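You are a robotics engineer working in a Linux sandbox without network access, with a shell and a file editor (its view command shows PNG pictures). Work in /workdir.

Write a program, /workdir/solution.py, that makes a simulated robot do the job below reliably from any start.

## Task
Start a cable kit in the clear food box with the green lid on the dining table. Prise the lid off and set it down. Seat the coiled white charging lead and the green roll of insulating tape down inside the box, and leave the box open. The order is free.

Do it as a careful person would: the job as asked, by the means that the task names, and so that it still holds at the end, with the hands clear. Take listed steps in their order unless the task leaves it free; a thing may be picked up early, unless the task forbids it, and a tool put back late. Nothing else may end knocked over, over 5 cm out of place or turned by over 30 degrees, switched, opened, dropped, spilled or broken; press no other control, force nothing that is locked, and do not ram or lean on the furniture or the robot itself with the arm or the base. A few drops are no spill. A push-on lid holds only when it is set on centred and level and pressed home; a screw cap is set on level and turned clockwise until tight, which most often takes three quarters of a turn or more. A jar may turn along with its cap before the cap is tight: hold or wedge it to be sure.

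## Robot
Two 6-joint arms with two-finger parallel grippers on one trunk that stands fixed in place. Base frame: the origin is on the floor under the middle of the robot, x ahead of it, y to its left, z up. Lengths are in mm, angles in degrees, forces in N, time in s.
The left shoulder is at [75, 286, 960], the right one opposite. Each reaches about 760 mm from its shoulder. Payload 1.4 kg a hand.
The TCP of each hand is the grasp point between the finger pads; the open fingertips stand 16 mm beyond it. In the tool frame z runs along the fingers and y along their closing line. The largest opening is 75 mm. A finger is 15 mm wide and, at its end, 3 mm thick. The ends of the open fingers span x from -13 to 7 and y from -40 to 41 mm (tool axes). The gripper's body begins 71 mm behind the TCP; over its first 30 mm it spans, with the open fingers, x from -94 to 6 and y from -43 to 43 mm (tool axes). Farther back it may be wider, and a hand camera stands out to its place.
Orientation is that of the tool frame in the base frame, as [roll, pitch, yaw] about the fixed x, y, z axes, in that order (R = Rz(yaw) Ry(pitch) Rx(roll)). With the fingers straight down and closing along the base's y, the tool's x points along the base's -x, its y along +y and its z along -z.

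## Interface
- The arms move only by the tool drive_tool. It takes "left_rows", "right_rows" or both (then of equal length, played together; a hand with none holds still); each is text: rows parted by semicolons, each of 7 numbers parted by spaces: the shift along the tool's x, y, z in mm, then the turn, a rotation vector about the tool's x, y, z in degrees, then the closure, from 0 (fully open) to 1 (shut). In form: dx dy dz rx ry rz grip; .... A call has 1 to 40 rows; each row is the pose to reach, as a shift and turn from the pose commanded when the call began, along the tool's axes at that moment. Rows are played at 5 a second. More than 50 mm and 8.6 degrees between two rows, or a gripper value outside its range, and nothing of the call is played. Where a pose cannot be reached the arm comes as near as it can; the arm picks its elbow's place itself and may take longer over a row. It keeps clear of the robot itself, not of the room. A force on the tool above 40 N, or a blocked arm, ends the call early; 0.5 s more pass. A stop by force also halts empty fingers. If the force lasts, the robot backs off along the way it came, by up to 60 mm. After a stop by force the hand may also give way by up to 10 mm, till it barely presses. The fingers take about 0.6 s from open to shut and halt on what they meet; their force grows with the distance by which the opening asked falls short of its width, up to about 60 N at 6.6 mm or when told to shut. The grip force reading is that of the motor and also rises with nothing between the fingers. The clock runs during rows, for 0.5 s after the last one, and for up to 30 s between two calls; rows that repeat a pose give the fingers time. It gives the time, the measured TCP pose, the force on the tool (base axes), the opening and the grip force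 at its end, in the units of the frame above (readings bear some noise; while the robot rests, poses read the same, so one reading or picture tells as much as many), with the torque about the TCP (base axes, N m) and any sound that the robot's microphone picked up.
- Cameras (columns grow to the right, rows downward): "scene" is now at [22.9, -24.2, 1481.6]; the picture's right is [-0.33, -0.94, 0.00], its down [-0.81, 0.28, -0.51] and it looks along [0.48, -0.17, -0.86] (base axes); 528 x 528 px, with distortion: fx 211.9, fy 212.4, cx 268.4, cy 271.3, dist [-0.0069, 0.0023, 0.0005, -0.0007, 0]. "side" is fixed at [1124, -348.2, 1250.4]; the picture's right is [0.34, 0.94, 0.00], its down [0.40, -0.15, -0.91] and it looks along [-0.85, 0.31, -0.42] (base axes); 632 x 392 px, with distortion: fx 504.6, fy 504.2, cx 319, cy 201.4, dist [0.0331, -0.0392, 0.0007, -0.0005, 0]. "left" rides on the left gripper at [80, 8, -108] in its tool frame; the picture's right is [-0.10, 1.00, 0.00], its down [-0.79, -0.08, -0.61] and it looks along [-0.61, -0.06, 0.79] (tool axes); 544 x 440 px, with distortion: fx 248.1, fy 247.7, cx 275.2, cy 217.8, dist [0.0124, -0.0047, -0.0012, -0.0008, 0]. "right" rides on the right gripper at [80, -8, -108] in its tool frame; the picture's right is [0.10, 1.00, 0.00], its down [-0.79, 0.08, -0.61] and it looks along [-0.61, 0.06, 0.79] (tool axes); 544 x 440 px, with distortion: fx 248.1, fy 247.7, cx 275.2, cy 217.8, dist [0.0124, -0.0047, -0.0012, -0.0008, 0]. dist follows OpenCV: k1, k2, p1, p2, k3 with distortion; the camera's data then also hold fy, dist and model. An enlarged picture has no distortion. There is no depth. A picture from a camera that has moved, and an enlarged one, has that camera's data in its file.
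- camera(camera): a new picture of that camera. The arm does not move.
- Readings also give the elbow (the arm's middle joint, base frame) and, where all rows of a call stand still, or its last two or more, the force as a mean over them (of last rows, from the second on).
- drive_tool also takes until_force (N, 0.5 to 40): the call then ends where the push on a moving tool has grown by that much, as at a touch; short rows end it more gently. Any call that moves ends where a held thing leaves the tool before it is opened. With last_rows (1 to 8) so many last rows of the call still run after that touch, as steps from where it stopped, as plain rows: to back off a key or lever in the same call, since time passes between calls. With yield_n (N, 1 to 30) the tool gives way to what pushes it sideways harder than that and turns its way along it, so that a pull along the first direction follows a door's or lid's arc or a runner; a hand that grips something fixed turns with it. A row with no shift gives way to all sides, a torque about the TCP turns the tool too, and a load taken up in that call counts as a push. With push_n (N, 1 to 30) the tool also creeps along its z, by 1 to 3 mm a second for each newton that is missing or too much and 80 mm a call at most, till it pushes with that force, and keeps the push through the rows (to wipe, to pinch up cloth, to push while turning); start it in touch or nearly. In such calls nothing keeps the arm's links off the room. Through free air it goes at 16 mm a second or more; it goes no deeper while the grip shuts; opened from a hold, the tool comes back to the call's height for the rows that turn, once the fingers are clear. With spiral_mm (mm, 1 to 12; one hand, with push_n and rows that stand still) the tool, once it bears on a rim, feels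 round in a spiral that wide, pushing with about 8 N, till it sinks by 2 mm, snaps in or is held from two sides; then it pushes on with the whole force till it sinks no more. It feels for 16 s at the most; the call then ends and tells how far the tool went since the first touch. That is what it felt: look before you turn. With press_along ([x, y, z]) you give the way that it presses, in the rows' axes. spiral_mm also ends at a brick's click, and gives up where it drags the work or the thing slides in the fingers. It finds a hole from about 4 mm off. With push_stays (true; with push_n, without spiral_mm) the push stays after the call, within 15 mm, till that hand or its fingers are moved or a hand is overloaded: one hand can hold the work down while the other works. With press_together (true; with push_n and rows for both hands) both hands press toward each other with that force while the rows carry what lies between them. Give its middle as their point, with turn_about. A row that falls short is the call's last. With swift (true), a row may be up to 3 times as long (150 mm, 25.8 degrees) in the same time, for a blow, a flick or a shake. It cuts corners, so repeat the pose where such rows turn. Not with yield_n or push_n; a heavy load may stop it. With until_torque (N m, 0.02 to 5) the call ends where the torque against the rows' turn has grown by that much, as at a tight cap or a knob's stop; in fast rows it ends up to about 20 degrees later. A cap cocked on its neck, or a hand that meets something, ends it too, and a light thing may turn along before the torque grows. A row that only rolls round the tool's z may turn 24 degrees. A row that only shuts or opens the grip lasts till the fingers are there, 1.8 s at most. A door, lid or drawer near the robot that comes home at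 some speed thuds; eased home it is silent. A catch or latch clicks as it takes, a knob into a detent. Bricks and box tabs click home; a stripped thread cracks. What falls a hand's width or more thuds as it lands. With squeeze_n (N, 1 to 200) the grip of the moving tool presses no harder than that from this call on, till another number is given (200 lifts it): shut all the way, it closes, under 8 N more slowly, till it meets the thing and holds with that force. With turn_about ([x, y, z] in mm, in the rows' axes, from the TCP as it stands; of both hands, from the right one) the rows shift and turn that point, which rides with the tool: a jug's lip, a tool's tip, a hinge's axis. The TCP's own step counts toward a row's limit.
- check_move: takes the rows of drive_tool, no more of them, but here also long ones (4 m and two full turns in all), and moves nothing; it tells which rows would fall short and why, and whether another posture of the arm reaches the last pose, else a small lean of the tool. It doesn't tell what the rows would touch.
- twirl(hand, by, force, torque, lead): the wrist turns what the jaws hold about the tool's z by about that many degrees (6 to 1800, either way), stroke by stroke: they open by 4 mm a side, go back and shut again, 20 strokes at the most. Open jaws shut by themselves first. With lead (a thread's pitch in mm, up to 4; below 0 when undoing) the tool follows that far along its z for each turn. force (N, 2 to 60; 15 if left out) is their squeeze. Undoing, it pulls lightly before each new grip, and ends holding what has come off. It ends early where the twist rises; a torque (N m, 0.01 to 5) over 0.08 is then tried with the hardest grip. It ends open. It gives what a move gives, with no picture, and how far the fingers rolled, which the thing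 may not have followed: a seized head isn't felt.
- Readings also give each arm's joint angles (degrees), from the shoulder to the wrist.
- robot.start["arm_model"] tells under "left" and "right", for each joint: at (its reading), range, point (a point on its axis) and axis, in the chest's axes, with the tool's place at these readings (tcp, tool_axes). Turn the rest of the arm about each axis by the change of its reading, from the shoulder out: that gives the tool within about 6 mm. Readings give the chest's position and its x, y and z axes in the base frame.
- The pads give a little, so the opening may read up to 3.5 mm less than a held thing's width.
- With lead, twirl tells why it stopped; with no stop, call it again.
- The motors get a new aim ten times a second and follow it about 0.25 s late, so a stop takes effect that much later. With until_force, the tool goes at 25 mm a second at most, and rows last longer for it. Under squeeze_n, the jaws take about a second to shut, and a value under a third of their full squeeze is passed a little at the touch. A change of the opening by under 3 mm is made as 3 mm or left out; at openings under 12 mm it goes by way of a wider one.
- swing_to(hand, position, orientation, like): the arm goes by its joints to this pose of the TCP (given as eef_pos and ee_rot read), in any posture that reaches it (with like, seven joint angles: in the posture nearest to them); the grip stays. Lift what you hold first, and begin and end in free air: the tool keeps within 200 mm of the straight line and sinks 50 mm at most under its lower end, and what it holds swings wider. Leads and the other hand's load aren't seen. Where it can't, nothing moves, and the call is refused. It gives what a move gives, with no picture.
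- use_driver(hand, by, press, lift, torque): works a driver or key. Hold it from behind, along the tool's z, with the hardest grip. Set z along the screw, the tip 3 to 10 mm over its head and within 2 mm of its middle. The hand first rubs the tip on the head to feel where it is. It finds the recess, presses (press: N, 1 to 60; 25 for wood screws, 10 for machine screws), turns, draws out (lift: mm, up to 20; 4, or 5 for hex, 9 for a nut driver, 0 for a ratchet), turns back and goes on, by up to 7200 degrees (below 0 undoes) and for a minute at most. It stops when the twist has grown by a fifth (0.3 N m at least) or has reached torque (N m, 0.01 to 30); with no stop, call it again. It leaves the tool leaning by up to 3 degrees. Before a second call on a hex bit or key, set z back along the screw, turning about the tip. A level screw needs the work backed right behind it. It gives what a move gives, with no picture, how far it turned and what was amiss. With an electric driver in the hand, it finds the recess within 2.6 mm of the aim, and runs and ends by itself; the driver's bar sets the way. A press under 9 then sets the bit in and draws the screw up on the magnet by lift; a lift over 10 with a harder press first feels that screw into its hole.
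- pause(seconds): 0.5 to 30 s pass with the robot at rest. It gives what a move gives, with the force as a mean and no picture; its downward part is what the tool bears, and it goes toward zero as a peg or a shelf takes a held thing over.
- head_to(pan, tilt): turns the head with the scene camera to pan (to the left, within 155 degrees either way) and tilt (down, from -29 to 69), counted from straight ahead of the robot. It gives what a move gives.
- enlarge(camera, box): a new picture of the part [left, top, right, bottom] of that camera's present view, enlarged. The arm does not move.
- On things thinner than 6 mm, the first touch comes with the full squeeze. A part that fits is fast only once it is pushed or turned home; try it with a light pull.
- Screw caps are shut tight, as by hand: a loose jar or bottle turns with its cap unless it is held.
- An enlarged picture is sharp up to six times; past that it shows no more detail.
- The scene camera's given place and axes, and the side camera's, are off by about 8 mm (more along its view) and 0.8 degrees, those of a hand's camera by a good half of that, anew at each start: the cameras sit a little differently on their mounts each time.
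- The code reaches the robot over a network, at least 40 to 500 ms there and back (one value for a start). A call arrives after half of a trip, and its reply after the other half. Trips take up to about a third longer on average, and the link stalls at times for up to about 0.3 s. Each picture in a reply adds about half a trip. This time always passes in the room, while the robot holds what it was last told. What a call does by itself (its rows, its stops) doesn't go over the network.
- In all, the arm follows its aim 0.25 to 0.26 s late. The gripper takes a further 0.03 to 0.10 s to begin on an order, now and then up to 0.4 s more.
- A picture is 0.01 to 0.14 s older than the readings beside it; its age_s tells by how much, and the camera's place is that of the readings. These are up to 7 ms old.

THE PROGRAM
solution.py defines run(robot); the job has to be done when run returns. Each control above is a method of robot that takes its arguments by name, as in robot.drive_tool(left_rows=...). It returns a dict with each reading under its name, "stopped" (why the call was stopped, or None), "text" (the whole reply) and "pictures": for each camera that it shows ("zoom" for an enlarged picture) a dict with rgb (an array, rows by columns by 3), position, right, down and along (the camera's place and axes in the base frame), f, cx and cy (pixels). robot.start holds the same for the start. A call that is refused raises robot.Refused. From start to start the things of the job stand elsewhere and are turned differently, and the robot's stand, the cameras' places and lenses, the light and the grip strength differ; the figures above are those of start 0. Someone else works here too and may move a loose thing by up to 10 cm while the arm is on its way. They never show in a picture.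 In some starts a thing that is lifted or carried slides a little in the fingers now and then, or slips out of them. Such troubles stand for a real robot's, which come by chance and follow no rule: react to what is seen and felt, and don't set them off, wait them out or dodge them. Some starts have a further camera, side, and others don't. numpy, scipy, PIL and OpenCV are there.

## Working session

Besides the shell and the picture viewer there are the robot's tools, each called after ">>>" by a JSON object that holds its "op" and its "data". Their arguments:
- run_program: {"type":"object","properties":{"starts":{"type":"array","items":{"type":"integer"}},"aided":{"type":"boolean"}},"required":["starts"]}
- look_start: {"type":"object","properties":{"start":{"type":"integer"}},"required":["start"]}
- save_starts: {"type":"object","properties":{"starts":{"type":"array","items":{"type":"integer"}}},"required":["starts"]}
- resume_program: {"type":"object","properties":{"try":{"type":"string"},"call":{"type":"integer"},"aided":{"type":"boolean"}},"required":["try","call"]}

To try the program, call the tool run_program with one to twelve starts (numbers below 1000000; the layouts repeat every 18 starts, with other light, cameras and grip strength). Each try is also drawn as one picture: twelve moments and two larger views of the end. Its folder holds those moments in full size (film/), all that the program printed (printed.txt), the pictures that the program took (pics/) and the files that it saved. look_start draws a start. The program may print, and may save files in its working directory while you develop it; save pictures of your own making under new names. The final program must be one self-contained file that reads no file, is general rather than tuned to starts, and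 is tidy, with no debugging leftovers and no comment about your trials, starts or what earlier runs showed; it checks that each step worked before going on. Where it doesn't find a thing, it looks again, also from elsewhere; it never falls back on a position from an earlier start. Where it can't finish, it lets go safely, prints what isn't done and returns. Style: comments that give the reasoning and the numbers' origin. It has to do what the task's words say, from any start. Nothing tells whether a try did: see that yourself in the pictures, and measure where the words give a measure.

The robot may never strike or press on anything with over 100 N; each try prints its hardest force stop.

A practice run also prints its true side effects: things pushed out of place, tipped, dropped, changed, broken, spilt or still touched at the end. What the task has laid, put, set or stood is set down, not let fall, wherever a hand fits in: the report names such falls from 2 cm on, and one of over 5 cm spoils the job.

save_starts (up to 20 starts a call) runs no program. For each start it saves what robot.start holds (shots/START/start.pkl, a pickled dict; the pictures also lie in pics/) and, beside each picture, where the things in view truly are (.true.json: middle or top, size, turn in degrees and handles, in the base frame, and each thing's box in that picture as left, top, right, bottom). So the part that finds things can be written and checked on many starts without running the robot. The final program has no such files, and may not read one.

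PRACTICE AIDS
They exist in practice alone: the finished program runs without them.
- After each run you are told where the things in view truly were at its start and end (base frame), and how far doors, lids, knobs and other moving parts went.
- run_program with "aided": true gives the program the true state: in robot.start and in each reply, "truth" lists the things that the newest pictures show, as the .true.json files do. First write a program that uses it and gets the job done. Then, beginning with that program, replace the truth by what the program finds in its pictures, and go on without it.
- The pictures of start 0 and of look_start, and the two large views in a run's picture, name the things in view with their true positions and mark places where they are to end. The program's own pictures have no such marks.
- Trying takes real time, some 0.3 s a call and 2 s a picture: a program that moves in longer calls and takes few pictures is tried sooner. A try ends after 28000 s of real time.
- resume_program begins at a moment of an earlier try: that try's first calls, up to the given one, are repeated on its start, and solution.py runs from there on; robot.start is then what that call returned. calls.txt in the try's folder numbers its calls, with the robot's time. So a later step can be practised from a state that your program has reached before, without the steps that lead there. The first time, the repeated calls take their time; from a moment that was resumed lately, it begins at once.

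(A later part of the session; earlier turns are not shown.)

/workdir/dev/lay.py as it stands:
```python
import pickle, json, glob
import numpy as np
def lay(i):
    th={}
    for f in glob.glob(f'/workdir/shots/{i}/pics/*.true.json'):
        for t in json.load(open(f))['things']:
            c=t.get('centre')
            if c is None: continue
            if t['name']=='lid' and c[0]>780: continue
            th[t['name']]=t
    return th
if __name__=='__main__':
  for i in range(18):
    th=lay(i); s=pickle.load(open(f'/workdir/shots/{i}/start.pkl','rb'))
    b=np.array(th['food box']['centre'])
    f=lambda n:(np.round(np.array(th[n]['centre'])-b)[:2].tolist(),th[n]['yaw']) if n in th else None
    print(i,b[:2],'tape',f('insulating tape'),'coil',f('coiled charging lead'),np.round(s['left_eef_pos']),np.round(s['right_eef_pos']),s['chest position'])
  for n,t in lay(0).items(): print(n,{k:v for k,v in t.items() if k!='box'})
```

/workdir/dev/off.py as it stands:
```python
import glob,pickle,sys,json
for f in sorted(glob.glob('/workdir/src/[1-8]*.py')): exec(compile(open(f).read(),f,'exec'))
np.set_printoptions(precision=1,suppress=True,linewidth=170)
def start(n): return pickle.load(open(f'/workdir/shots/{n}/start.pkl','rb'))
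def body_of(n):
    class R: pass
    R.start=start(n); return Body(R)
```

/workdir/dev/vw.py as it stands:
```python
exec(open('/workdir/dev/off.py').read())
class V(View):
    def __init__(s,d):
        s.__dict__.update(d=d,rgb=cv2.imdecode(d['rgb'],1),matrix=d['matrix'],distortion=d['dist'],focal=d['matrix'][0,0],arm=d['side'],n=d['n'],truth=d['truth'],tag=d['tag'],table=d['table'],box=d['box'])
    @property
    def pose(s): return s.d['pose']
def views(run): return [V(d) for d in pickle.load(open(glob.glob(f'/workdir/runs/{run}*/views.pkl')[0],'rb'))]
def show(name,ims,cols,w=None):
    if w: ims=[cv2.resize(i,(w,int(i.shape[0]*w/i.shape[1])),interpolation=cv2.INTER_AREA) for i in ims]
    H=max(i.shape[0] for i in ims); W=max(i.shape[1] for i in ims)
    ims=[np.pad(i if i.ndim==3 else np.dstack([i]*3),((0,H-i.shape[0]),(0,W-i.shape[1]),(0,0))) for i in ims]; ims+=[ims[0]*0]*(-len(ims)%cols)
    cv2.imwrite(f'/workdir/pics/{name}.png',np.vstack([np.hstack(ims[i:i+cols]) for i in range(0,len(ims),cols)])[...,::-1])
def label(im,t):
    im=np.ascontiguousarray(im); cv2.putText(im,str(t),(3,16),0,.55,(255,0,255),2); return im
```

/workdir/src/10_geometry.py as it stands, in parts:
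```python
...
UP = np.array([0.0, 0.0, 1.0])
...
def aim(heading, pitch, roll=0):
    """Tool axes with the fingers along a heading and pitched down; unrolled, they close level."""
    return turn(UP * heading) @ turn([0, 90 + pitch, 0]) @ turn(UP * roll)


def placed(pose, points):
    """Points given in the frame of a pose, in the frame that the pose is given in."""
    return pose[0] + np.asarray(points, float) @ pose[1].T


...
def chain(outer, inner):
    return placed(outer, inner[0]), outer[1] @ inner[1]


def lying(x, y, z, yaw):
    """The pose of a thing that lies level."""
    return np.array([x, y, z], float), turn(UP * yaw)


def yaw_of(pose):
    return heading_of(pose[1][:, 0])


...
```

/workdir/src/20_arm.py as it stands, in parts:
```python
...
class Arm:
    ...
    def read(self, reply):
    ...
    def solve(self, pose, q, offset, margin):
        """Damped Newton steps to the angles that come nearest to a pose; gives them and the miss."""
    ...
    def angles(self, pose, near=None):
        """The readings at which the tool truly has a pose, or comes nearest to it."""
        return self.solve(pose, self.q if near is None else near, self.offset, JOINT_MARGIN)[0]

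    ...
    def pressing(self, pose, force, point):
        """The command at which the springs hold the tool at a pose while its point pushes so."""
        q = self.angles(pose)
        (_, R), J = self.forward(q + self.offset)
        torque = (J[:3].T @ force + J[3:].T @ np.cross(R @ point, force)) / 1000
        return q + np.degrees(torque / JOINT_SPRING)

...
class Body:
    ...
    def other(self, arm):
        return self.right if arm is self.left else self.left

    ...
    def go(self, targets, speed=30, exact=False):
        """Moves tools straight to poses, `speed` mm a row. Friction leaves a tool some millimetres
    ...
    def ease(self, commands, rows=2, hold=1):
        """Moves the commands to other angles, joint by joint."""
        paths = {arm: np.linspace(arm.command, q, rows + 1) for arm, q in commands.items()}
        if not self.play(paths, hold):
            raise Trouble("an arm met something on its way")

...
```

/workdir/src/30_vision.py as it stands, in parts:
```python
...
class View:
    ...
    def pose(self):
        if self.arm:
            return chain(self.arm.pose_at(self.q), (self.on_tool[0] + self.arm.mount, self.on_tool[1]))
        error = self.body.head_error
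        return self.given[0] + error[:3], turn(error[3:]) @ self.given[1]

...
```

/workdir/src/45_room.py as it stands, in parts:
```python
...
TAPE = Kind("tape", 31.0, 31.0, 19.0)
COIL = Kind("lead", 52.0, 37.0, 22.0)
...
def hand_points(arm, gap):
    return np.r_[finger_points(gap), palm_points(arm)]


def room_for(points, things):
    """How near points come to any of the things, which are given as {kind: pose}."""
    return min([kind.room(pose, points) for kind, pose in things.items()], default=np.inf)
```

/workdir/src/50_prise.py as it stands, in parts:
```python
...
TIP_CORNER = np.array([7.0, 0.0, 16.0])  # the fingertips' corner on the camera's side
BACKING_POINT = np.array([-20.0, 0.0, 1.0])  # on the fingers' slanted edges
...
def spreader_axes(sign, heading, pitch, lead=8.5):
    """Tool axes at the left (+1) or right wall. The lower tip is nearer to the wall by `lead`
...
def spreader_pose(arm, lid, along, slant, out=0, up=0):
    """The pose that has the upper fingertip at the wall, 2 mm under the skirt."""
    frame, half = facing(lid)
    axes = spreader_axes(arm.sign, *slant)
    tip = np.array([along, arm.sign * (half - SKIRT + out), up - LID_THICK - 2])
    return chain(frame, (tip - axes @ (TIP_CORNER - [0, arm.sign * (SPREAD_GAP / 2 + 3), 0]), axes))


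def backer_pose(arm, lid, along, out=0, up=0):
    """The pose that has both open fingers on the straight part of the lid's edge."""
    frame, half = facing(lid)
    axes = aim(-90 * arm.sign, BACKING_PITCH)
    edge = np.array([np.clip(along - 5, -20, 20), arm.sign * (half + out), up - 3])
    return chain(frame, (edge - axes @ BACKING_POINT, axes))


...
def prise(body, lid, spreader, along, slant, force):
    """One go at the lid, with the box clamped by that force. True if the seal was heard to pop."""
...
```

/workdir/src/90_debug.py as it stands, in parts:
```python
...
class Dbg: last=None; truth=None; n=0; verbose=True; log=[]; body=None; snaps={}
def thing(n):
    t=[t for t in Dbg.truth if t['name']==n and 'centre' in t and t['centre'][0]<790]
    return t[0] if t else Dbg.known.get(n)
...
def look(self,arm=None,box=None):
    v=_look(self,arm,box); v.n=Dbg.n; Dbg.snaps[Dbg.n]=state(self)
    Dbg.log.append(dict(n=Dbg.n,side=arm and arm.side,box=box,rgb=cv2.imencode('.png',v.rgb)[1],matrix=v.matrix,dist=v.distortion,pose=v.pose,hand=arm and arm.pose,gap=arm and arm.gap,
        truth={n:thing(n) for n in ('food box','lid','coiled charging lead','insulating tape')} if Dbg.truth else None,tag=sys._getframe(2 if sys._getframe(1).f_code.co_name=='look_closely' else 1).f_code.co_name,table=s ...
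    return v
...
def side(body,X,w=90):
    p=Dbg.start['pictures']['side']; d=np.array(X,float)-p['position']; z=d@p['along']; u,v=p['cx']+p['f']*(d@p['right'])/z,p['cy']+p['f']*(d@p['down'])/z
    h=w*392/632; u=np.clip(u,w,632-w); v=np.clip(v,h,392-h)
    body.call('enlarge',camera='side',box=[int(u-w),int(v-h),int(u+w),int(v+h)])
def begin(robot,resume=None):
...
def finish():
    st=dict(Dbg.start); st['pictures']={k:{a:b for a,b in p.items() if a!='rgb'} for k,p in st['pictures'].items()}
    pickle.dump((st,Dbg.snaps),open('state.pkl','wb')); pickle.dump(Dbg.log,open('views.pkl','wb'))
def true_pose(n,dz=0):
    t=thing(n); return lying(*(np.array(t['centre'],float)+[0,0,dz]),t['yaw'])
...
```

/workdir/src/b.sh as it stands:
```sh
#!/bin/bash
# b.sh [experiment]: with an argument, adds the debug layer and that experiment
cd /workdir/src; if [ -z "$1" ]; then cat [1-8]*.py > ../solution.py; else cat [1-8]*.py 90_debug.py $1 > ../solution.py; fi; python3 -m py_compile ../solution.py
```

>>> {"op": "run_program", "data": {"starts": [2,9,0,1], "aided": true}}

```text
start 2: the program ran to its end; ended at 54 s after 48 calls; force stops 0; side effects: none; picture: runs/035_start2/film.png
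truly, at the start (base frame, mm): food box middle [480.0, -50.0, 795.0], turned 0.0 degrees; coiled charging lead middle [594.0, -291.0, 771.0], turned 135.0 degrees; insulating tape middle [568.0, 164.0, 769.0], turned 135.0 degrees; lid middle [480.0, -50.0, 828.0], turned 0.0 degrees
truly, at the end (base frame, mm): food box middle [482.0, -50.0, 795.0], turned 0.0 degrees; coiled charging lead middle [594.0, -291.0, 771.0], turned 135.0 degrees; food box top [482.0, -50.0, 764.0], turned 0.0 degrees; insulating tape middle [568.0, 164.0, 769.0], turned 135.0 degrees; lid middle [482.0, -50.0, 829.0], turned -1.0 degrees; salt mill top middle [803.0, -144.0, 881.0], turned to 0.0 degrees (shut 0.0, open 360.0); salt mill middle [803.0, -144.0, 810.0], turned -90.0 degrees; mayonnaise bottle middle [852.0, 53.0, 847.0], turned -40.0 degrees; mill tray middle [848.0, -138.0, 767.0], turned -82.0 degrees; lid middle [852.0, 53.0, 921.0], turned -40.0 degrees; lid middle [852.0, -32.0, 886.0], turned -30.0 degrees; chilli sauce bottle middle [852.0, -32.0, 829.0], turned -30.0 degrees; condiment caddy middle [878.0, 55.0, 867.0], turned -87.0 degrees; wallet flap middle [872.0, -255.0, 780.0], turned to -0.0 degrees (shut 0.0, open 175.0); wallet middle [872.0, -255.0, 766.0], turned -86.0 degrees; pepper mill top middle [892.0, -132.0, 881.0], turned to 0.0 degrees (shut 0.0, open 360.0)
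truly, parts that move: salt mill top turns from 0 (shut) to 360 (open) degrees: 0 at the start, 0 to 0 on the way, 0 at the end; wallet flap turns from 0 (shut) to 175 (open) degrees: -0 at the start, -0 to -0 on the way, -0 at the end; pepper mill top turns from 0 (shut) to 360 (open) degrees: 0 at the start, 0 to 0 on the way, 0 at the end
box [480, -50, 795] y0 t0 | lid [480, -50, 828] y0 t0 | coil [594, -291, 771] y135 t0 | tape [568, 164, 769] y135 t0
adjust 9 [467.5 -58.8 834.2] -0.0 worst 1.52 [ 0.5 -0.   0.2  3.8 -0.5 -0.4] [-1.4 -0.2  1.2  4.4  0.8 -2.3] [-16.2   2.3  -0.6   0.4   0.6  -0.3] [-1.  -4.3 10.3] [ 0.3  1.1 -0.3] 1.0s
shift [-12.5  -8.8   1.2]
way left (5, (50, 16, 7)) 20
   g10.0 G0.1 up 5,63.9,-12.2 low -3.5,61.9,-25.7 lead 7.3 nz 0.74 p 16 z820 t0,0 
[44] l [461.8  15.9 821.9] F[-3 20  3] g15 ; r [ 469.2 -136.6  817.7] F[  1 -17   4] g66  pop box [483, -52, 795] y0 t0 | lid [483, -51, 830] y0 t1
   g15.0 G0.0 up 7,63.2,-10.7 low -3.5,60.0,-28.4 lead 8.6 nz 0.75 p 14 z822 t0,1 pop

start 9: the program ran to its end; ended at 56 s after 49 calls; force stops 0; side effects: none; picture: runs/035_start9/film.png
truly, at the start (base frame, mm): food box middle [480.0, 50.0, 795.0], turned 0.0 degrees; coiled charging lead middle [614.0, -157.0, 771.0], turned -96.0 degrees; insulating tape middle [418.0, 346.0, 769.0], turned -42.0 degrees; lid middle [480.0, 50.0, 828.0], turned 0.0 degrees
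truly, at the end (base frame, mm): food box middle [480.0, 51.0, 795.0], turned 0.0 degrees; coiled charging lead middle [614.0, -157.0, 771.0], turned -96.0 degrees; insulating tape middle [418.0, 346.0, 769.0], turned -42.0 degrees; lid middle [480.0, 51.0, 829.0], turned 1.0 degrees; salt mill top middle [803.0, -44.0, 881.0], turned to 0.0 degrees (shut 0.0, open 360.0); salt mill middle [803.0, -44.0, 810.0], turned -90.0 degrees; mayonnaise bottle middle [852.0, 153.0, 847.0], turned -40.0 degrees; lid middle [852.0, 153.0, 921.0], turned -40.0 degrees; mill tray middle [848.0, -38.0, 767.0], turned -82.0 degrees; lid middle [853.0, 68.0, 886.0], turned -30.0 degrees; chilli sauce bottle middle [853.0, 68.0, 829.0], turned -30.0 degrees; condiment caddy middle [878.0, 155.0, 867.0], turned -87.0 degrees; wallet flap middle [872.0, -155.0, 780.0], turned to -0.0 degrees (shut 0.0, open 175.0); wallet middle [872.0, -155.0, 766.0], turned -86.0 degrees; pepper mill top middle [892.0, -32.0, 881.0], turned to 0.0 degrees (shut 0.0, open 360.0); pepper mill middle [892.0, -32.0, 810.0], turned -90.0 degrees
truly, parts that move: salt mill top turns from 0 (shut) to 360 (open) degrees: 0 at the start, 0 to 0 on the way, 0 at the end; wallet flap turns from 0 (shut) to 175 (open) degrees: -0 at the start, -0 to -0 on the way, -0 at the end; pepper mill top turns from 0 (shut) to 360 (open) degrees: 0 at the start, 0 to 0 on the way, 0 at the end
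box [480, 50, 795] y0 t0 | lid [480, 50, 828] y0 t0 | coil [614, -157, 771] y-96 t0 | tape [418, 346, 769] y-42 t0
adjust 9 [480.   53.9 831.3] -0.0 worst 1.10 [-1.1  0.1  0.   1.3  0.   1.5] [ 0.4 -0.2  0.5  0.1  0.9 -0.4] [-2.4 -0.9  2.  -0.1 -0.2  0.1] [5.2 1.2 4.4] [10.9 -7.8 -0.8] 1.0s
shift [-0.   3.9 -1.7]
way right (5, (50, 16, 7)) 20
   g9.1 G0.1 up 5,65.5,-10.7 low -2.9,63.6,-23.6 lead 7.4 nz 0.73 p 15 z819 t0,0 
   g13.6 G0.1 up 7,66.1,-8.5 low -2.8,63.4,-25.1 lead 8.1 nz 0.73 p 15 z820 t0,0 
[45] l [482.  130.9 815.2] F[ 4 18  4] g66 ; r [476.9 -21.2 818.5] F[ -5 -21   4] g20  pop box [483, 52, 795] y0 t0 | lid [483, 51, 830] y0 t2
   g19.6 G0.1 up 9,65.1,-10.1 low -4.0,61.5,-32.0 lead 8.2 nz 0.74 p 14 z819 t0,2 pop

start 0: the program ran to its end; ended at 56 s after 46 calls; force stops 0; side effects: none; picture: runs/035_start0/film.png
truly, at the start (base frame, mm): food box middle [530.0, -50.0, 795.0], turned 0.0 degrees; coiled charging lead middle [524.0, -319.0, 771.0], turned -144.0 degrees; insulating tape middle [530.0, 107.0, 769.0], turned -125.0 degrees; lid middle [530.0, -50.0, 828.0], turned 0.0 degrees
truly, at the end (base frame, mm): food box middle [533.0, -47.0, 795.0], turned -2.0 degrees; coiled charging lead middle [524.0, -319.0, 771.0], turned -144.0 degrees; insulating tape middle [530.0, 107.0, 769.0], turned -125.0 degrees; lid middle [533.0, -48.0, 829.0], turned -1.0 degrees; salt mill top middle [853.0, -144.0, 881.0], turned to 0.0 degrees (shut 0.0, open 360.0); salt mill middle [853.0, -144.0, 810.0], turned -90.0 degrees; mayonnaise bottle middle [902.0, 53.0, 847.0], turned -40.0 degrees; lid middle [902.0, 53.0, 921.0], turned -40.0 degrees; chilli sauce bottle middle [902.0, -32.0, 829.0], turned -30.0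 degrees; lid middle [902.0, -32.0, 886.0], turned -30.0 degrees; condiment caddy middle [928.0, 55.0, 867.0], turned -87.0 degrees; mill tray middle [898.0, -138.0, 767.0], turned -82.0 degrees; relish bottle middle [946.0, 131.0, 842.0], turned -60.0 degrees; lid middle [946.0, 131.0, 911.0], turned -60.0 degrees
truly, parts that move: salt mill top turns from 0 (shut) to 360 (open) degrees: 0 at the start, 0 to 0 on the way, 0 at the end; wallet flap turns from 0 (shut) to 175 (open) degrees: -0 at the start, -0 to -0 on the way, -0 at the end
box [530, -50, 795] y0 t0 | lid [530, -50, 828] y0 t0 | coil [524, -319, 771] y-144 t0 | tape [530, 107, 769] y-125 t0
adjust 9 [538.2 -45.3 832.7] 0.4 worst 0.92 [-0.7 -0.5  0.4  0.1  1.2  4.6] [-0.1  0.2 -0.3 -0.3  0.2  6.7] [ 3.3 -2.5  3.  -0.2 -0.7 -0.2] [-4.6 -0.1  5.8] [ 4.   3.2 -7.7] 1.0s
shift [ 8.2  4.7 -0.3]
way right (-40, (50, 16, 7)) 20
[38] l [518.4  29.3 816.5] F[-5 20  2] g66 ; r [ 484.3 -116.7  814.4] F[ -1 -20  -2] g10  pop box [531, -49, 795] y-3 t1 | lid [531, -49, 831] y-3 t2
   g10.5 G0.1 up -41,61.6,-23.6 low -49.3,59.2,-37.3 lead 8.6 nz 0.76 p 14 z813 t0,4 pop

start 1: the program ran to its end; ended at 173 s after 122 calls; force stops 0; side effects: none; picture: runs/035_start1/film.png
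truly, at the start (base frame, mm): food box middle [530.0, 0.0, 795.0], turned 0.0 degrees; coiled charging lead middle [589.0, -289.0, 771.0], turned 52.0 degrees; food box top [530.0, 0.0, 764.0], turned 0.0 degrees; insulating tape middle [563.0, 191.0, 769.0], turned -39.0 degrees; lid middle [530.0, 0.0, 828.0], turned 0.0 degrees
truly, at the end (base frame, mm): food box middle [540.0, 4.0, 795.0], turned 2.0 degrees; coiled charging lead middle [589.0, -289.0, 771.0], turned 52.0 degrees; food box top [540.0, 4.0, 764.0], turned 2.0 degrees; insulating tape middle [563.0, 191.0, 769.0], turned -39.0 degrees
truly, parts that move: salt mill top turns from 0 (shut) to 360 (open) degrees: 0 at the start, 0 to 0 on the way, 0 at the end; pepper mill top turns from 0 (shut) to 360 (open) degrees: 0 at the start, 0 to 0 on the way, 0 at the end; wallet flap turns from 0 (shut) to 175 (open) degrees: -0 at the start, -0 to -0 on the way, -0 at the end
box [530, 0, 795] y0 t0 | lid [530, 0, 828] y0 t0 | coil [589, -289, 771] y52 t0 | tape [563, 191, 769] y-39 t0
adjust 9 [532.6  -2.3 834.3] -0.4 worst 0.91 [-0.1 -0.4  0.1 -0.2 -0.  -0.5] [-1.   0.3 -0.3  1.7 -0.7 -1.6] [-0.9 -1.9  0.3 -0.3 -0.1 -0.6] [-4.3  0.1  3.6] [4.5 4.3 0.9] 0.7s
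shift [ 2.6 -2.3  1.3]
way right (5, (50, 16, 7)) 20
   g10.0 G0.6 up 4,64.4,-13.4 low -4.8,62.0,-26.9 lead 8.3 nz 0.72 p 16 z818 t0,1 
   g14.4 G0.1 up 5,64.8,-10.2 low -5.3,61.9,-27.4 lead 8.3 nz 0.72 p 16 z819 t0,0 
   g19.2 G0.2 up 6,65.8,-9.1 low -6.6,62.0,-30.4 lead 8.7 nz 0.72 p 15 z820 t1,1 
   g24.0 G0.1 up 7,67.0,-7.8 low -7.8,62.2,-33.2 lead 9.3 nz 0.73 p 14 z821 t2,2 
way right (5, (48, 15, 8.5)) 20
   g10.0 G0.0 up 4,64.3,-11.6 low -3.9,61.7,-25.2 lead 9.4 nz 0.70 p 15 z819 t0,0 
   g15.2 G0.0 up 6,64.8,-10.4 low -4.2,61.4,-28.4 lead 9.2 nz 0.70 p 15 z818 t0,0 
   g19.6 G0.0 up 8,66.5,-8.7 low -4.3,62.3,-30.6 lead 9.5 nz 0.70 p 14 z819 t1,1 
   g24.0 G0.1 up 10,67.5,-7.9 low -4.4,61.9,-33.6 lead 10.7 nz 0.70 p 13 z820 t3,3 
way right (5, (48, 15, 8.5)) 28
   g10.4 G0.0 up 6,64.5,-11.0 low -2.3,61.9,-25.1 lead 9.1 nz 0.70 p 15 z819 t0,0 
   g15.2 G0.0 up 7,65.1,-10.0 low -3.2,61.9,-28.2 lead 8.7 nz 0.70 p 15 z818 t0,0 
   g19.2 G0.0 up 8,65.7,-8.4 low -3.8,61.6,-30.2 lead 9.3 nz 0.70 p 14 z819 t1,1 
   g24.8 G0.0 up 11,66.8,-7.2 low -3.8,61.2,-33.8 lead 10.4 nz 0.71 p 12 z821 t3,3 
NO POP
```

```bash
cd /workdir && cat dev/r3.py; tail -20 runs/035_start0/calls.txt | cut -c1-260; ls runs/035_start0/pics | tail -8
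```

```text
exec(open('/workdir/dev/vw.py').read())
vs=[v for v in views(sys.argv[1]) if v.tag==sys.argv[2]]
show('t',[label(np.rot90((255*(v.rgb/255)**.7).astype(np.uint8),int(sys.argv[4])),v.n) for v in vs],int(sys.argv[3]))
27 32.7 s drive_tool
28 32.9 s camera
29 34.4 s drive_tool
30 35.7 s drive_tool
31 37.0 s drive_tool
32 37.2 s camera
33 38.8 s drive_tool
34 40.1 s drive_tool
35 41.4 s drive_tool
36 42.9 s drive_tool
37 44.6 s drive_tool
38 46.1 s drive_tool
39 46.3 s camera
40 48.2 s drive_tool
41 48.4 s camera
42 50.0 s drive_tool
43 50.2 s camera
44 53.0 s drive_tool
45 54.6 s drive_tool
46 55.9 s drive_tool
037_right.json
037_right.png
046_right.json
046_right.png
048_right.json
048_right.png
050_right.json
050_right.png
```

View /workdir/runs/035_start0/film.png

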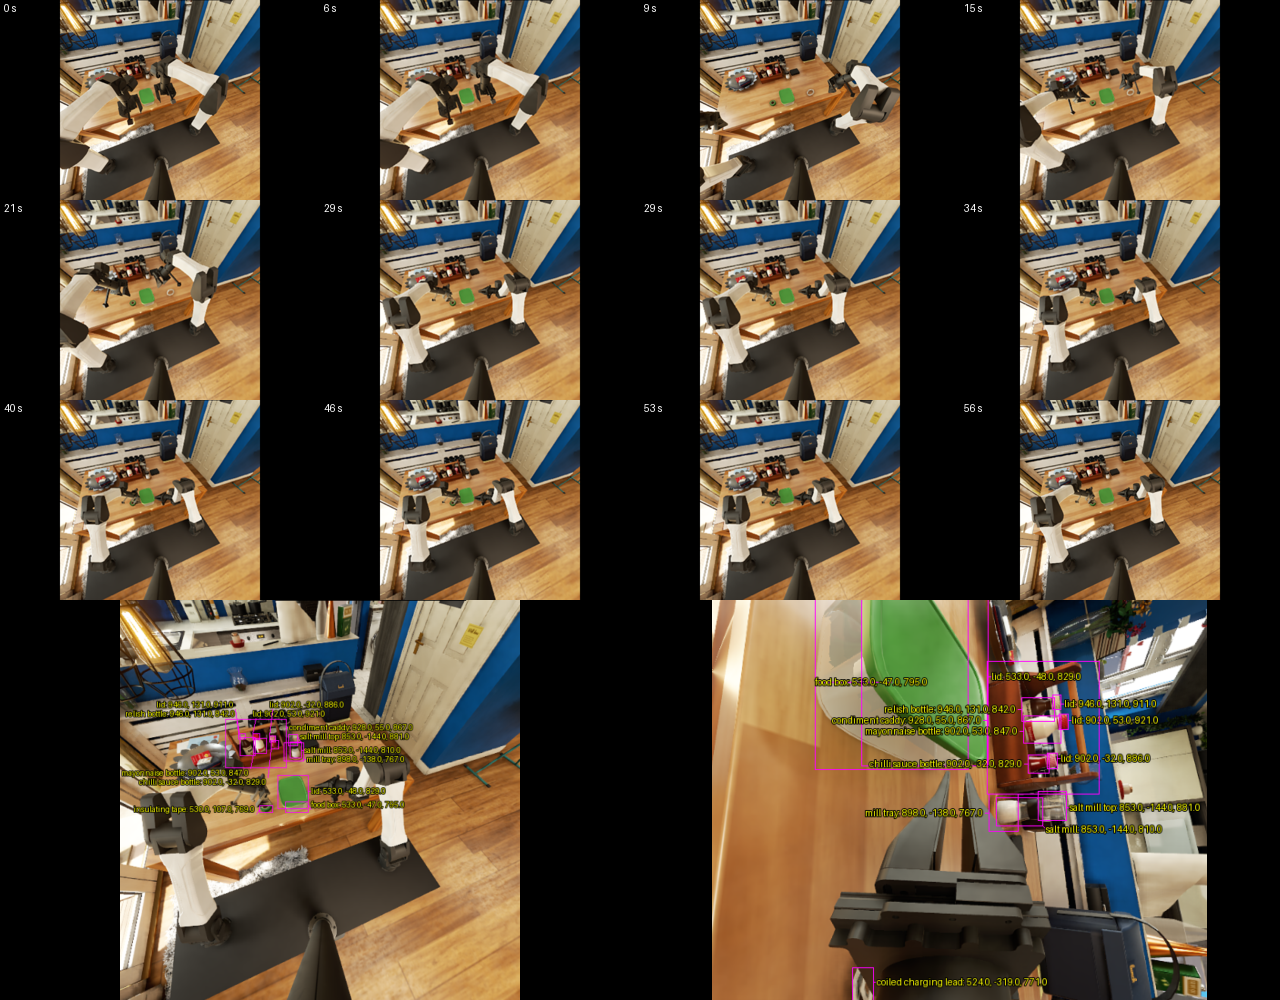

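```bash
cd /workdir && cat > dev/r6.py <<'EOF'
exec(open('/workdir/dev/vw.py').read())
vs=[v for v in views(sys.argv[1]) if v.n>=int(sys.argv[2])][:int(sys.argv[3])]
for v in vs: print(v.n,v.tag,v.d['hand'] and v.d['hand'][0],v.truth and {k:(t['centre'],t['yaw'],t['tilt']) for k,t in v.truth.items() if k in('lid','food box')})
show('t',[label(np.rot90((255*(v.rgb/255)**.7).astype(np.uint8),int(sys.argv[5])),v.n) for v in vs],int(sys.argv[4]))
EOF
python3 dev/r6.py 035_start0 32 4 4 1
```

```text
32 lid_from_hand [ 489.  -135.1  811.4] {'food box': ([530.0, -50.0, 795.0], 0.0, 0), 'lid': ([530.0, -50.0, 828.0], 0.0, 0)}
39 lid_from_hand [ 484.3 -116.7  814.4] {'food box': ([531.0, -49.0, 795.0], -3.0, 1), 'lid': ([531.0, -49.0, 831.0], -3.0, 2)}
41 lid_from_hand [ 487.3 -116.2  812.8] {'food box': ([534.0, -48.0, 795.0], -3.0, 0), 'lid': ([534.0, -49.0, 831.0], -2.0, 2)}
43 probe [ 488.8 -116.2  812.8] {'food box': ([535.0, -47.0, 795.0], -2.0, 0), 'lid': ([534.0, -48.0, 835.0], -2.0, 4)}
```

View /workdir/pics/t.png

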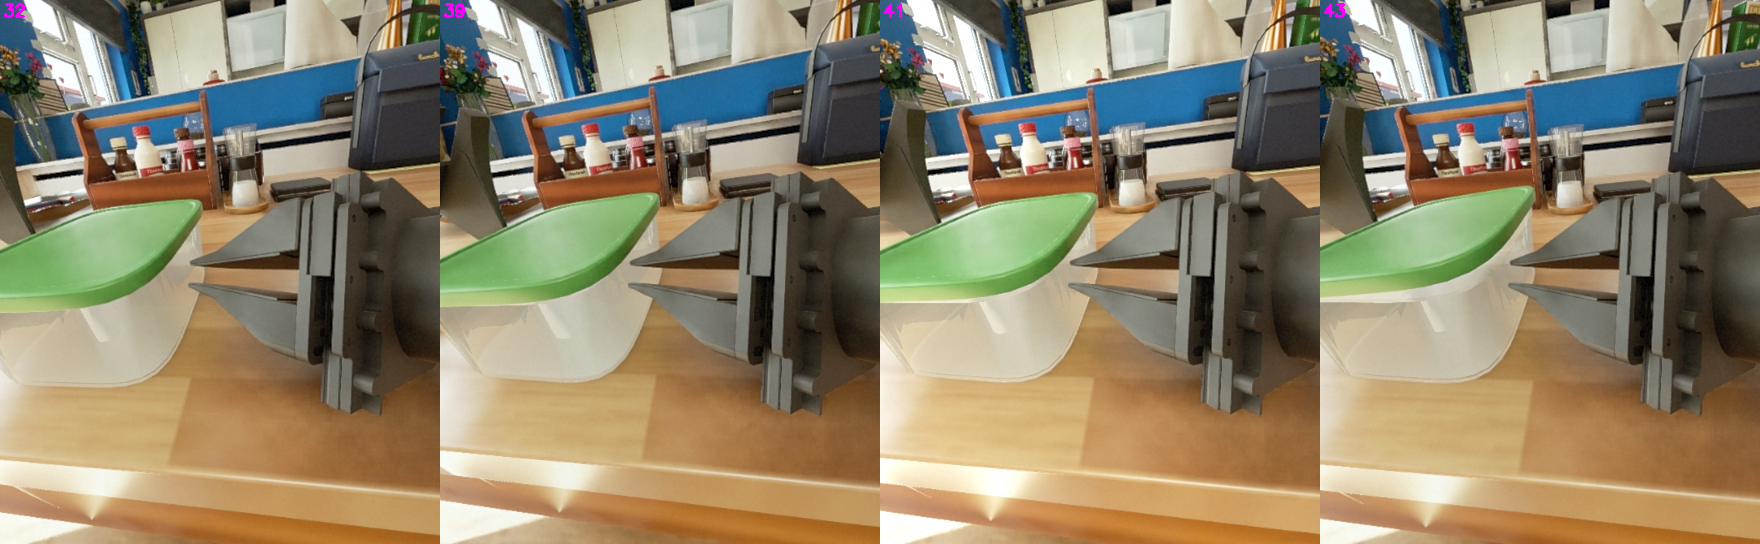

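```bash
cd /workdir/src && head -30 ../runs/035_start1/calls.txt | tail -8 && cat > x9.py <<'EOF'
TRIES=[((50,16,7),-40,12),((50,16,7),-40,18),((50,16,7),-40,24)]
def run(robot):
    body=begin(robot,('035_start1',26)); Dbg.verbose=None
    try:
        shift=np.array([2.6,-2.3,1.3])
        for slant,along,N in TRIES:
            t=true_pose('lid',5); print(slant,along,N,t[0])
            try:
                if prise(body,(t[0]+shift,t[1]),body.right,along,slant,N): break
            except Trouble as e: print(e)
    finally: finish()
EOF
./b.sh x9.py
```

```text
23 29.4 s drive_tool
24 33.7 s drive_tool
25 34.0 s camera
26 36.0 s drive_tool
27 37.4 s drive_tool
28 37.8 s camera
29 39.3 s drive_tool
30 40.8 s drive_tool
```

>>> {"op": "resume_program", "data": {"try": "035_start1", "call": 26, "aided": true}}

```text
start 1: the program ran to its end; ended at 76 s after 30 calls; force stops 0; side effects: none; picture: runs/036_start1/film.png
truly, at the start (base frame, mm): food box middle [530.0, 0.0, 795.0], turned 0.0 degrees; coiled charging lead middle [589.0, -289.0, 771.0], turned 52.0 degrees; food box top [530.0, 0.0, 764.0], turned 0.0 degrees; insulating tape middle [563.0, 191.0, 769.0], turned -39.0 degrees; lid middle [530.0, 0.0, 828.0], turned 0.0 degrees
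truly, at the end (base frame, mm): food box middle [533.0, 2.0, 795.0], turned -3.0 degrees; coiled charging lead middle [589.0, -289.0, 771.0], turned 52.0 degrees; insulating tape middle [563.0, 191.0, 769.0], turned -39.0 degrees; lid middle [532.0, 2.0, 829.0], turned -2.0 degrees; salt mill top middle [853.0, -94.0, 881.0], turned to 0.0 degrees (shut 0.0, open 360.0); salt mill middle [853.0, -94.0, 810.0], turned -90.0 degrees; mayonnaise bottle middle [902.0, 103.0, 847.0], turned -40.0 degrees; lid middle [902.0, 103.0, 921.0], turned -40.0 degrees; chilli sauce bottle middle [902.0, 18.0, 829.0], turned -30.0 degrees; lid middle [903.0, 18.0, 886.0], turned -30.0 degrees; condiment caddy middle [928.0, 105.0, 867.0], turned -87.0 degrees; mill tray middle [898.0, -88.0, 767.0], turned -82.0 degrees; relish bottle middle [946.0, 181.0, 842.0], turned -60.0 degrees; lid middle [946.0, 181.0, 911.0], turned -60.0 degrees
truly, parts that move: salt mill top turns from 0 (shut) to 360 (open) degrees: 0 at the start, 0 to 0 on the way, 0 at the end; pepper mill top turns from 0 (shut) to 360 (open) degrees: 0 at the start, 0 to 0 on the way, 0 at the end; wallet flap turns from 0 (shut) to 175 (open) degrees: -0 at the start, -0 to -0 on the way, -0 at the end
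box [530, 0, 795] y0 t0 | lid [530, 0, 828] y0 t0 | coil [589, -289, 771] y52 t0 | tape [563, 191, 769] y-39 t0
(50, 16, 7) -40 12 [530.   0. 833.]
   g10.0 G0.4 up -40,63.6,-12.6 low -48.2,61.8,-26.1 lead 6.4 nz 0.74 p 16 z816 t0,0 
   g15.2 G0.0 up -39,63.8,-12.4 low -50.4,61.0,-30.3 lead 7.7 nz 0.75 p 15 z817 t2,2 
   g20.0 G0.0 up -38,64.1,-10.6 low -51.5,60.3,-32.6 lead 8.5 nz 0.75 p 14 z819 t3,3 
[52] l [516.4  76.7 817.1] F[ 0 11  1] g66 ; r [482.5 -76.3 820.7] F[ -1 -12  -2] g25  pop box [535, 1, 797] y-3 t3 | lid [535, 2, 833] y-2 t3
   g24.8 G0.1 up -37,63.6,-9.6 low -52.3,58.8,-36.1 lead 9.0 nz 0.76 p 12 z821 t3,3 pop
```

```bash
cd /workdir/src && cat > x10.py <<'EOF'
TRIES=[(0,0),(-40,-20)]
def run(robot):
    body=begin(robot,('035_start1',26)); Dbg.verbose=None; S,B=body.right,body.left
    try:
        shift=np.array([2.6,-2.3,1.3])
        for along,ba in TRIES:
          try:
            t=true_pose('lid',5); lid=lying(*(t[0]+shift),yaw_of(t)); print(along,t[0])
            R=aim(90,20); tip=np.array([0,0,16.])
            def stand(out,up=0): return {S:chain(lid,(np.array([along,-(61.5+out),-22+up])-R@tip,R)),B:backer_pose(B,lid,ba+5,out,up)}
            S.gap_command=0; B.gap_command=66
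            body.go(stand(50,70),40); body.go(stand(20,10),20); body.go(stand(3),6,exact=True); T=stand(-1); inward=np.array([0,1.,0]); trim={S:0,B:0}
            def cmd(N): return {S:S.pressing(T[S],(inward)*N,tip)+trim[S],B:B.pressing(T[B],-(inward+UP/5)*N,BACKING_POINT)+trim[B]}
            for N in (6,12,16,20,24,28,32):
                body.ease(cmd(N),3)
                for a,(q,A) in T.items(): trim[a]=trim[a]+a.angles((q+inward*((a.pose[0]-q)@inward),A))-a.q
                body.look(S); print(N,Dbg.last['left_wrist_force'],Dbg.last['right_wrist_force'],[(thing(n)['yaw'],thing(n)['tilt']) for n in ('food box','lid')],body.sounds)
                if body.sounds: break
            body.ease({a:a.angles(q) for a,q in stand(1).items()},6); body.go(stand(20,5),8)
            if body.sounds: break
          except Trouble as e: print(e)
    finally: finish()
EOF
./b.sh x10.py
```

```text
(no output)
```

>>> {"op": "resume_program", "data": {"try": "035_start1", "call": 26, "aided": true}}

```text
start 1: the program ran to its end; ended at 81 s after 31 calls; force stops 0; side effects: none; picture: runs/037_start1/film.png
truly, at the start (base frame, mm): food box middle [530.0, 0.0, 795.0], turned 0.0 degrees; coiled charging lead middle [589.0, -289.0, 771.0], turned 52.0 degrees; food box top [530.0, 0.0, 764.0], turned 0.0 degrees; insulating tape middle [563.0, 191.0, 769.0], turned -39.0 degrees; lid middle [530.0, 0.0, 828.0], turned 0.0 degrees
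truly, at the end (base frame, mm): food box middle [536.0, 4.0, 795.0], turned -3.0 degrees; coiled charging lead middle [589.0, -289.0, 771.0], turned 52.0 degrees; food box top [536.0, 4.0, 764.0], turned -3.0 degrees; insulating tape middle [563.0, 191.0, 769.0], turned -39.0 degrees; lid middle [536.0, 4.0, 829.0], turned -3.0 degrees; salt mill middle [853.0, -94.0, 810.0], turned -90.0 degrees; salt mill top middle [853.0, -94.0, 881.0], turned to 0.0 degrees (shut 0.0, open 360.0); mayonnaise bottle middle [902.0, 103.0, 847.0], turned -40.0 degrees; chilli sauce bottle middle [902.0, 18.0, 829.0], turned -30.0 degrees; lid middle [903.0, 18.0, 886.0], turned -30.0 degrees; lid middle [902.0, 103.0, 921.0], turned -40.0 degrees; mill tray middle [898.0, -88.0, 767.0], turned -82.0 degrees; condiment caddy middle [928.0, 105.0, 867.0], turned -87.0 degrees; relish bottle middle [946.0, 181.0, 842.0], turned -60.0 degrees; wallet flap middle [922.0, -205.0, 780.0], turned to -0.0 degrees (shut 0.0, open 175.0); vinegar bottle middle [958.0, 36.0, 842.0], turned -50.0 degrees
truly, parts that move: salt mill top turns from 0 (shut) to 360 (open) degrees: 0 at the start, 0 to 0 on the way, 0 at the end; wallet flap turns from 0 (shut) to 175 (open) degrees: -0 at the start, -0 to -0 on the way, -0 at the end; pepper mill top turns from 0 (shut) to 360 (open) degrees: 0 at the start, 0 to 0 on the way, 0 at the end
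box [530, 0, 795] y0 t0 | lid [530, 0, 828] y0 t0 | coil [589, -289, 771] y52 t0 | tape [563, 191, 769] y-39 t0
0 [530.   0. 833.]
6 [0.6, 7.1, 1.0] [2.3, -6.5, 0.2] [(1.0, 0), (1.0, 0)] 
12 [2.7, 12.4, 2.9] [-0.5, -10.9, 1.0] [(1.0, 1), (1.0, 1)] 
16 [3.4, 16.5, 4.3] [0.2, -14.9, 0.0] [(1.0, 0), (1.0, 0)] 
20 [-1.1, 20.2, 3.8] [-3.3, -17.6, -0.2] [(1.0, 1), (1.0, 1)] 
24 [-2.4, 24.5, 4.5] [0.6, -21.7, -1.0] [(1.0, 0), (1.0, 0)] 
28 [-6.7, 27.4, 4.0] [-2.6, -24.1, 0.9] [(1.0, 0), (1.0, 0)] 
[44] l [528.2  81.4 813.3] F[-2  3  1] g66 ; r [531.6 -81.4 804.5] F[ 4 -2  0] g0 stopped in row 4 (right hand): the arm was blocked (hand on something outside); the commanded pose is now the measured one  
an arm met something on its way
-40 [531.   2. 833.]
6 [1.6, 7.7, -0.3] [5.4, -8.4, -1.4] [(-2.0, 0), (-2.0, 0)] 
12 [-2.0, 14.3, -0.3] [3.8, -12.7, -3.2] [(-2.0, 0), (-2.0, 0)] 
[54] l [511.7  75.8 817.6] F[-1 17  1] g66 ; r [492.1 -74.1 820.3] F[  1 -15  -4] g0  pop box [533, 4, 795] y-3 t0 | lid [533, 3, 831] y-2 t1
16 [-0.9, 17.1, 1.1] [0.8, -14.8, -3.8] [(-3.0, 0), (-2.0, 1)] pop
```

```bash
cd /workdir && cat > dev/r7.py <<'EOF'
exec(open('/workdir/dev/off.py').read())
sys.path.insert(0,'/workdir/dev'); from lay import lay
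SL=((51,19,7.5),(56,25,7.5),(62,32,7))
def margin(arm,pose):
    q,miss=arm.solve(pose,arm.zero,np.zeros(6),-30)
    m=np.minimum(q-arm.low,arm.high-q); return m.min() if miss<.5 else -99
b=body_of(0)
for s in SL:
    R=spreader_axes(1,*s); P=(hand_points(b.left,10)-(TIP_CORNER-[0,8,0]))@R.T; print(s,'low %.1f'%(-73-P[:,2].min()))
for n in range(18):
    b=body_of(n); t=lay(n); P=lambda k,h:lying(*t[k]['centre'][:2],760+h,t[k]['yaw'])
    things={TAPE:P('insulating tape',19),COIL:P('coiled charging lead',22)}; lid=P('lid',73); o=[]
    for arm in b.arms:
      for along in (-40,50):
        w=[]
        for s in SL:
            poses=[spreader_pose(arm,lid,along,s,out) for out in (0,12,25)]
            room=room_for(np.concatenate([placed(p,hand_points(arm,26)) for p in poses]),things)
            m=min(margin(arm,poses[0]),margin(b.other(arm),backer_pose(b.other(arm),lid,along)))
            w.append(f"{min(room,99):3.0f}/{m:2.0f}"+('*' if room>10 and m>3 else ' '))
        o.append(f"{arm.side[0]}{along:3d} "+' '.join(w))
    print(f'{n:2d}',' | '.join(o))
EOF
python3 dev/r7.py; python3 dev/lay.py | head -18 | cut -c1-90
```

```text
(51, 19, 7.5) low -8.9
(56, 25, 7.5) low -13.2
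(62, 32, 7) low -24.0
 0 l-40  11/ 6*  14/ 2   13/-0  | l 50  -6/ 8   -8/ 5   -9/ 2  | r-40  21/15*  21/14*  23/14* | r 50  -8/15   -6/14    4/15 
 1 l-40  26/10*  26/ 7*  22/ 6* | l 50 -20/11  -16/ 9   -9/ 8  | r-40  63/10*  60/ 7*  58/ 6* | r 50  20/11*  21/ 9*  25/ 8*
 2 l-40  70/ 5*  71/ 1   72/-2  | l 50  10/ 7   13/ 4*  13/ 1  | r-40  81/13*  80/13*  80/13* | r 50  16/15*  13/14*  18/14*
 3 l-40  44/ 6*  43/ 2   44/-0  | l 50  -3/ 8   -0/ 5    7/ 2  | r-40 -24/15  -17/14  -12/14  | r 50   8/15   11/14*  11/15*
 4 l-40 -10/15   -3/14    0/14  | l 50  -4/15   -3/14   -0/15  | r-40  92/ 6*  90/ 2   91/-0  | r 50  33/ 8*  27/ 5*  29/ 2 
 5 l-40  -2/15    1/14    7/14  | l 50   1/15    1/14    5/15  | r-40  -8/ 6   -1/ 2    4/-0  | r 50  -2/ 8   -0/ 5    2/ 2 
 6 l-40 -10/15   -7/14    1/14  | l 50  10/15*  16/14*  20/15* | r-40   0/ 6    3/ 2   10/-0  | r 50 -14/ 8  -12/ 5  -12/ 2 
 7 l-40  28/13*  26/13*  23/13* | l 50 -12/15   -7/14    1/14  | r-40  36/ 5*  36/ 1   38/-2  | r 50 -17/ 7   -7/ 4   -3/ 1 
 8 l-40  19/ 5*  14/ 1   14/-2  | l 50 -20/ 7  -17/ 4   -9/ 1  | r-40  77/13*  77/13*  81/13* | r 50  16/15*  11/14*  10/14 
 9 l-40  25/13*  25/13*  28/14* | l 50  32/15*  43/14*  49/14* | r-40  99/ 5*  99/ 1   99/-2  | r 50  30/ 7*  23/ 4*  24/ 1 
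10 l-40  -3/10   -0/ 7   -1/ 6  | l 50  23/11*  28/ 9*  34/ 8* | r-40  -8/10   -4/ 7    3/ 6  | r 50   1/11    2/ 9    3/ 8 
11 l-40 -12/ 9  -12/ 6   -6/ 5  | l 50  35/11*  40/ 8*  41/ 7* | r-40 -18/ 9   -8/ 6   -3/ 5  | r 50  -7/11   -7/ 8   -5/ 7 
12 l-40  76/ 6*  77/ 2   80/-0  | l 50  14/ 8*  14/ 5*  13/ 2  | r-40 -24/15  -20/14  -12/14  | r 50  15/15*  20/14*  26/15*
13 l-40  31/ 6*  26/ 2   24/-0  | l 50 -16/ 8   -9/ 5   -1/ 2  | r-40  49/15*  48/14*  49/14* | r 50  -4/15   -0/14    7/15 
14 l-40  -6/13   -5/13   -5/13  | l 50  25/15*  33/14*  41/14* | r-40  34/ 5*  34/ 1   38/-2  | r 50 -19/ 7   -8/ 4   -3/ 1 
15 l-40  41/ 7*  41/ 4*  43/ 1  | l 50 -10/-99   -4/-99    4/-99  | r-40  64/15*  64/14*  65/14* | r 50   3/-99    9/-99   10/-99 
16 l-40  71/ 7*  71/ 4*  75/ 1  | l 50   7/-99   14/-99   13/-99  | r-40  42/15*  40/14*  40/14* | r 50  30/-99   36/-99   35/-99 
17 l-40   1/10    8/ 7   13/ 6* | l 50  -9/11  -12/ 9   -6/ 8  | r-40  99/10*  99/ 7*  99/ 6* | r 50  56/11*  56/ 9*  58/ 8*
0 [530. -50.] tape ([0.0, 157.0], -125.0) coil ([-6.0, -269.0], -144.0) [ 264.   66. 1021.
1 [530.   0.] tape ([33.0, 191.0], -39.0) coil ([59.0, -289.0], 52.0) [ 253.  101. 1021.] 
2 [480. -50.] tape ([88.0, 214.0], 135.0) coil ([114.0, -241.0], 135.0) [ 265.   66. 1022.
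3 [530. -50.] tape ([49.0, 126.0], 140.0) coil ([-59.0, -231.0], -86.0) [ 266.   65. 1021.
4 [530.  50.] tape ([-30.0, 202.0], -52.0) coil ([117.0, -281.0], -40.0) [ 287.  173. 1020
5 [530.  50.] tape ([-25.0, 149.0], 36.0) coil ([-18.0, -132.0], 33.0) [ 301.  141. 1021.]
6 [530.  50.] tape ([-48.0, 137.0], -99.0) coil ([4.0, -151.0], 180.0) [ 287.  172. 1021.]
7 [480.  50.] tape ([21.0, 241.0], 7.0) coil ([60.0, -181.0], 87.0) [ 273.  192. 1020.] [ 
8 [480. -50.] tape ([12.0, 189.0], -121.0) coil ([111.0, -157.0], -133.0) [ 258.   90. 102
9 [480.  50.] tape ([-62.0, 296.0], -42.0) coil ([134.0, -207.0], -96.0) [ 298.  151. 1021
10 [530.   0.] tape ([-76.0, 127.0], -132.0) coil ([-51.0, -248.0], -130.0) [ 257.   93. 1
11 [480.   0.] tape ([-95.0, 220.0], 174.0) coil ([-31.0, -195.0], 92.0) [ 247.  111. 1022
12 [530. -50.] tape ([92.0, 156.0], 129.0) coil ([-85.0, -182.0], -52.0) [ 254.  102. 1020
13 [530. -50.] tape ([35.0, 221.0], -175.0) coil ([76.0, -129.0], -2.0) [ 251.  111. 1020.
14 [480.  50.] tape ([-88.0, 150.0], 81.0) coil ([65.0, -156.0], 52.0) [ 282.  180. 1020.]
15 [580. -50.] tape ([51.0, 142.0], 151.0) coil ([90.0, -206.0], -110.0) [ 260.   78. 1021
16 [580. -50.] tape ([89.0, 172.0], 103.0) coil ([11.0, -311.0], 162.0) [ 267.   61. 1021.
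17 [530.   0.] tape ([-7.0, 185.0], -114.0) coil ([169.0, -151.0], 129.0) [ 303.  138. 102
```

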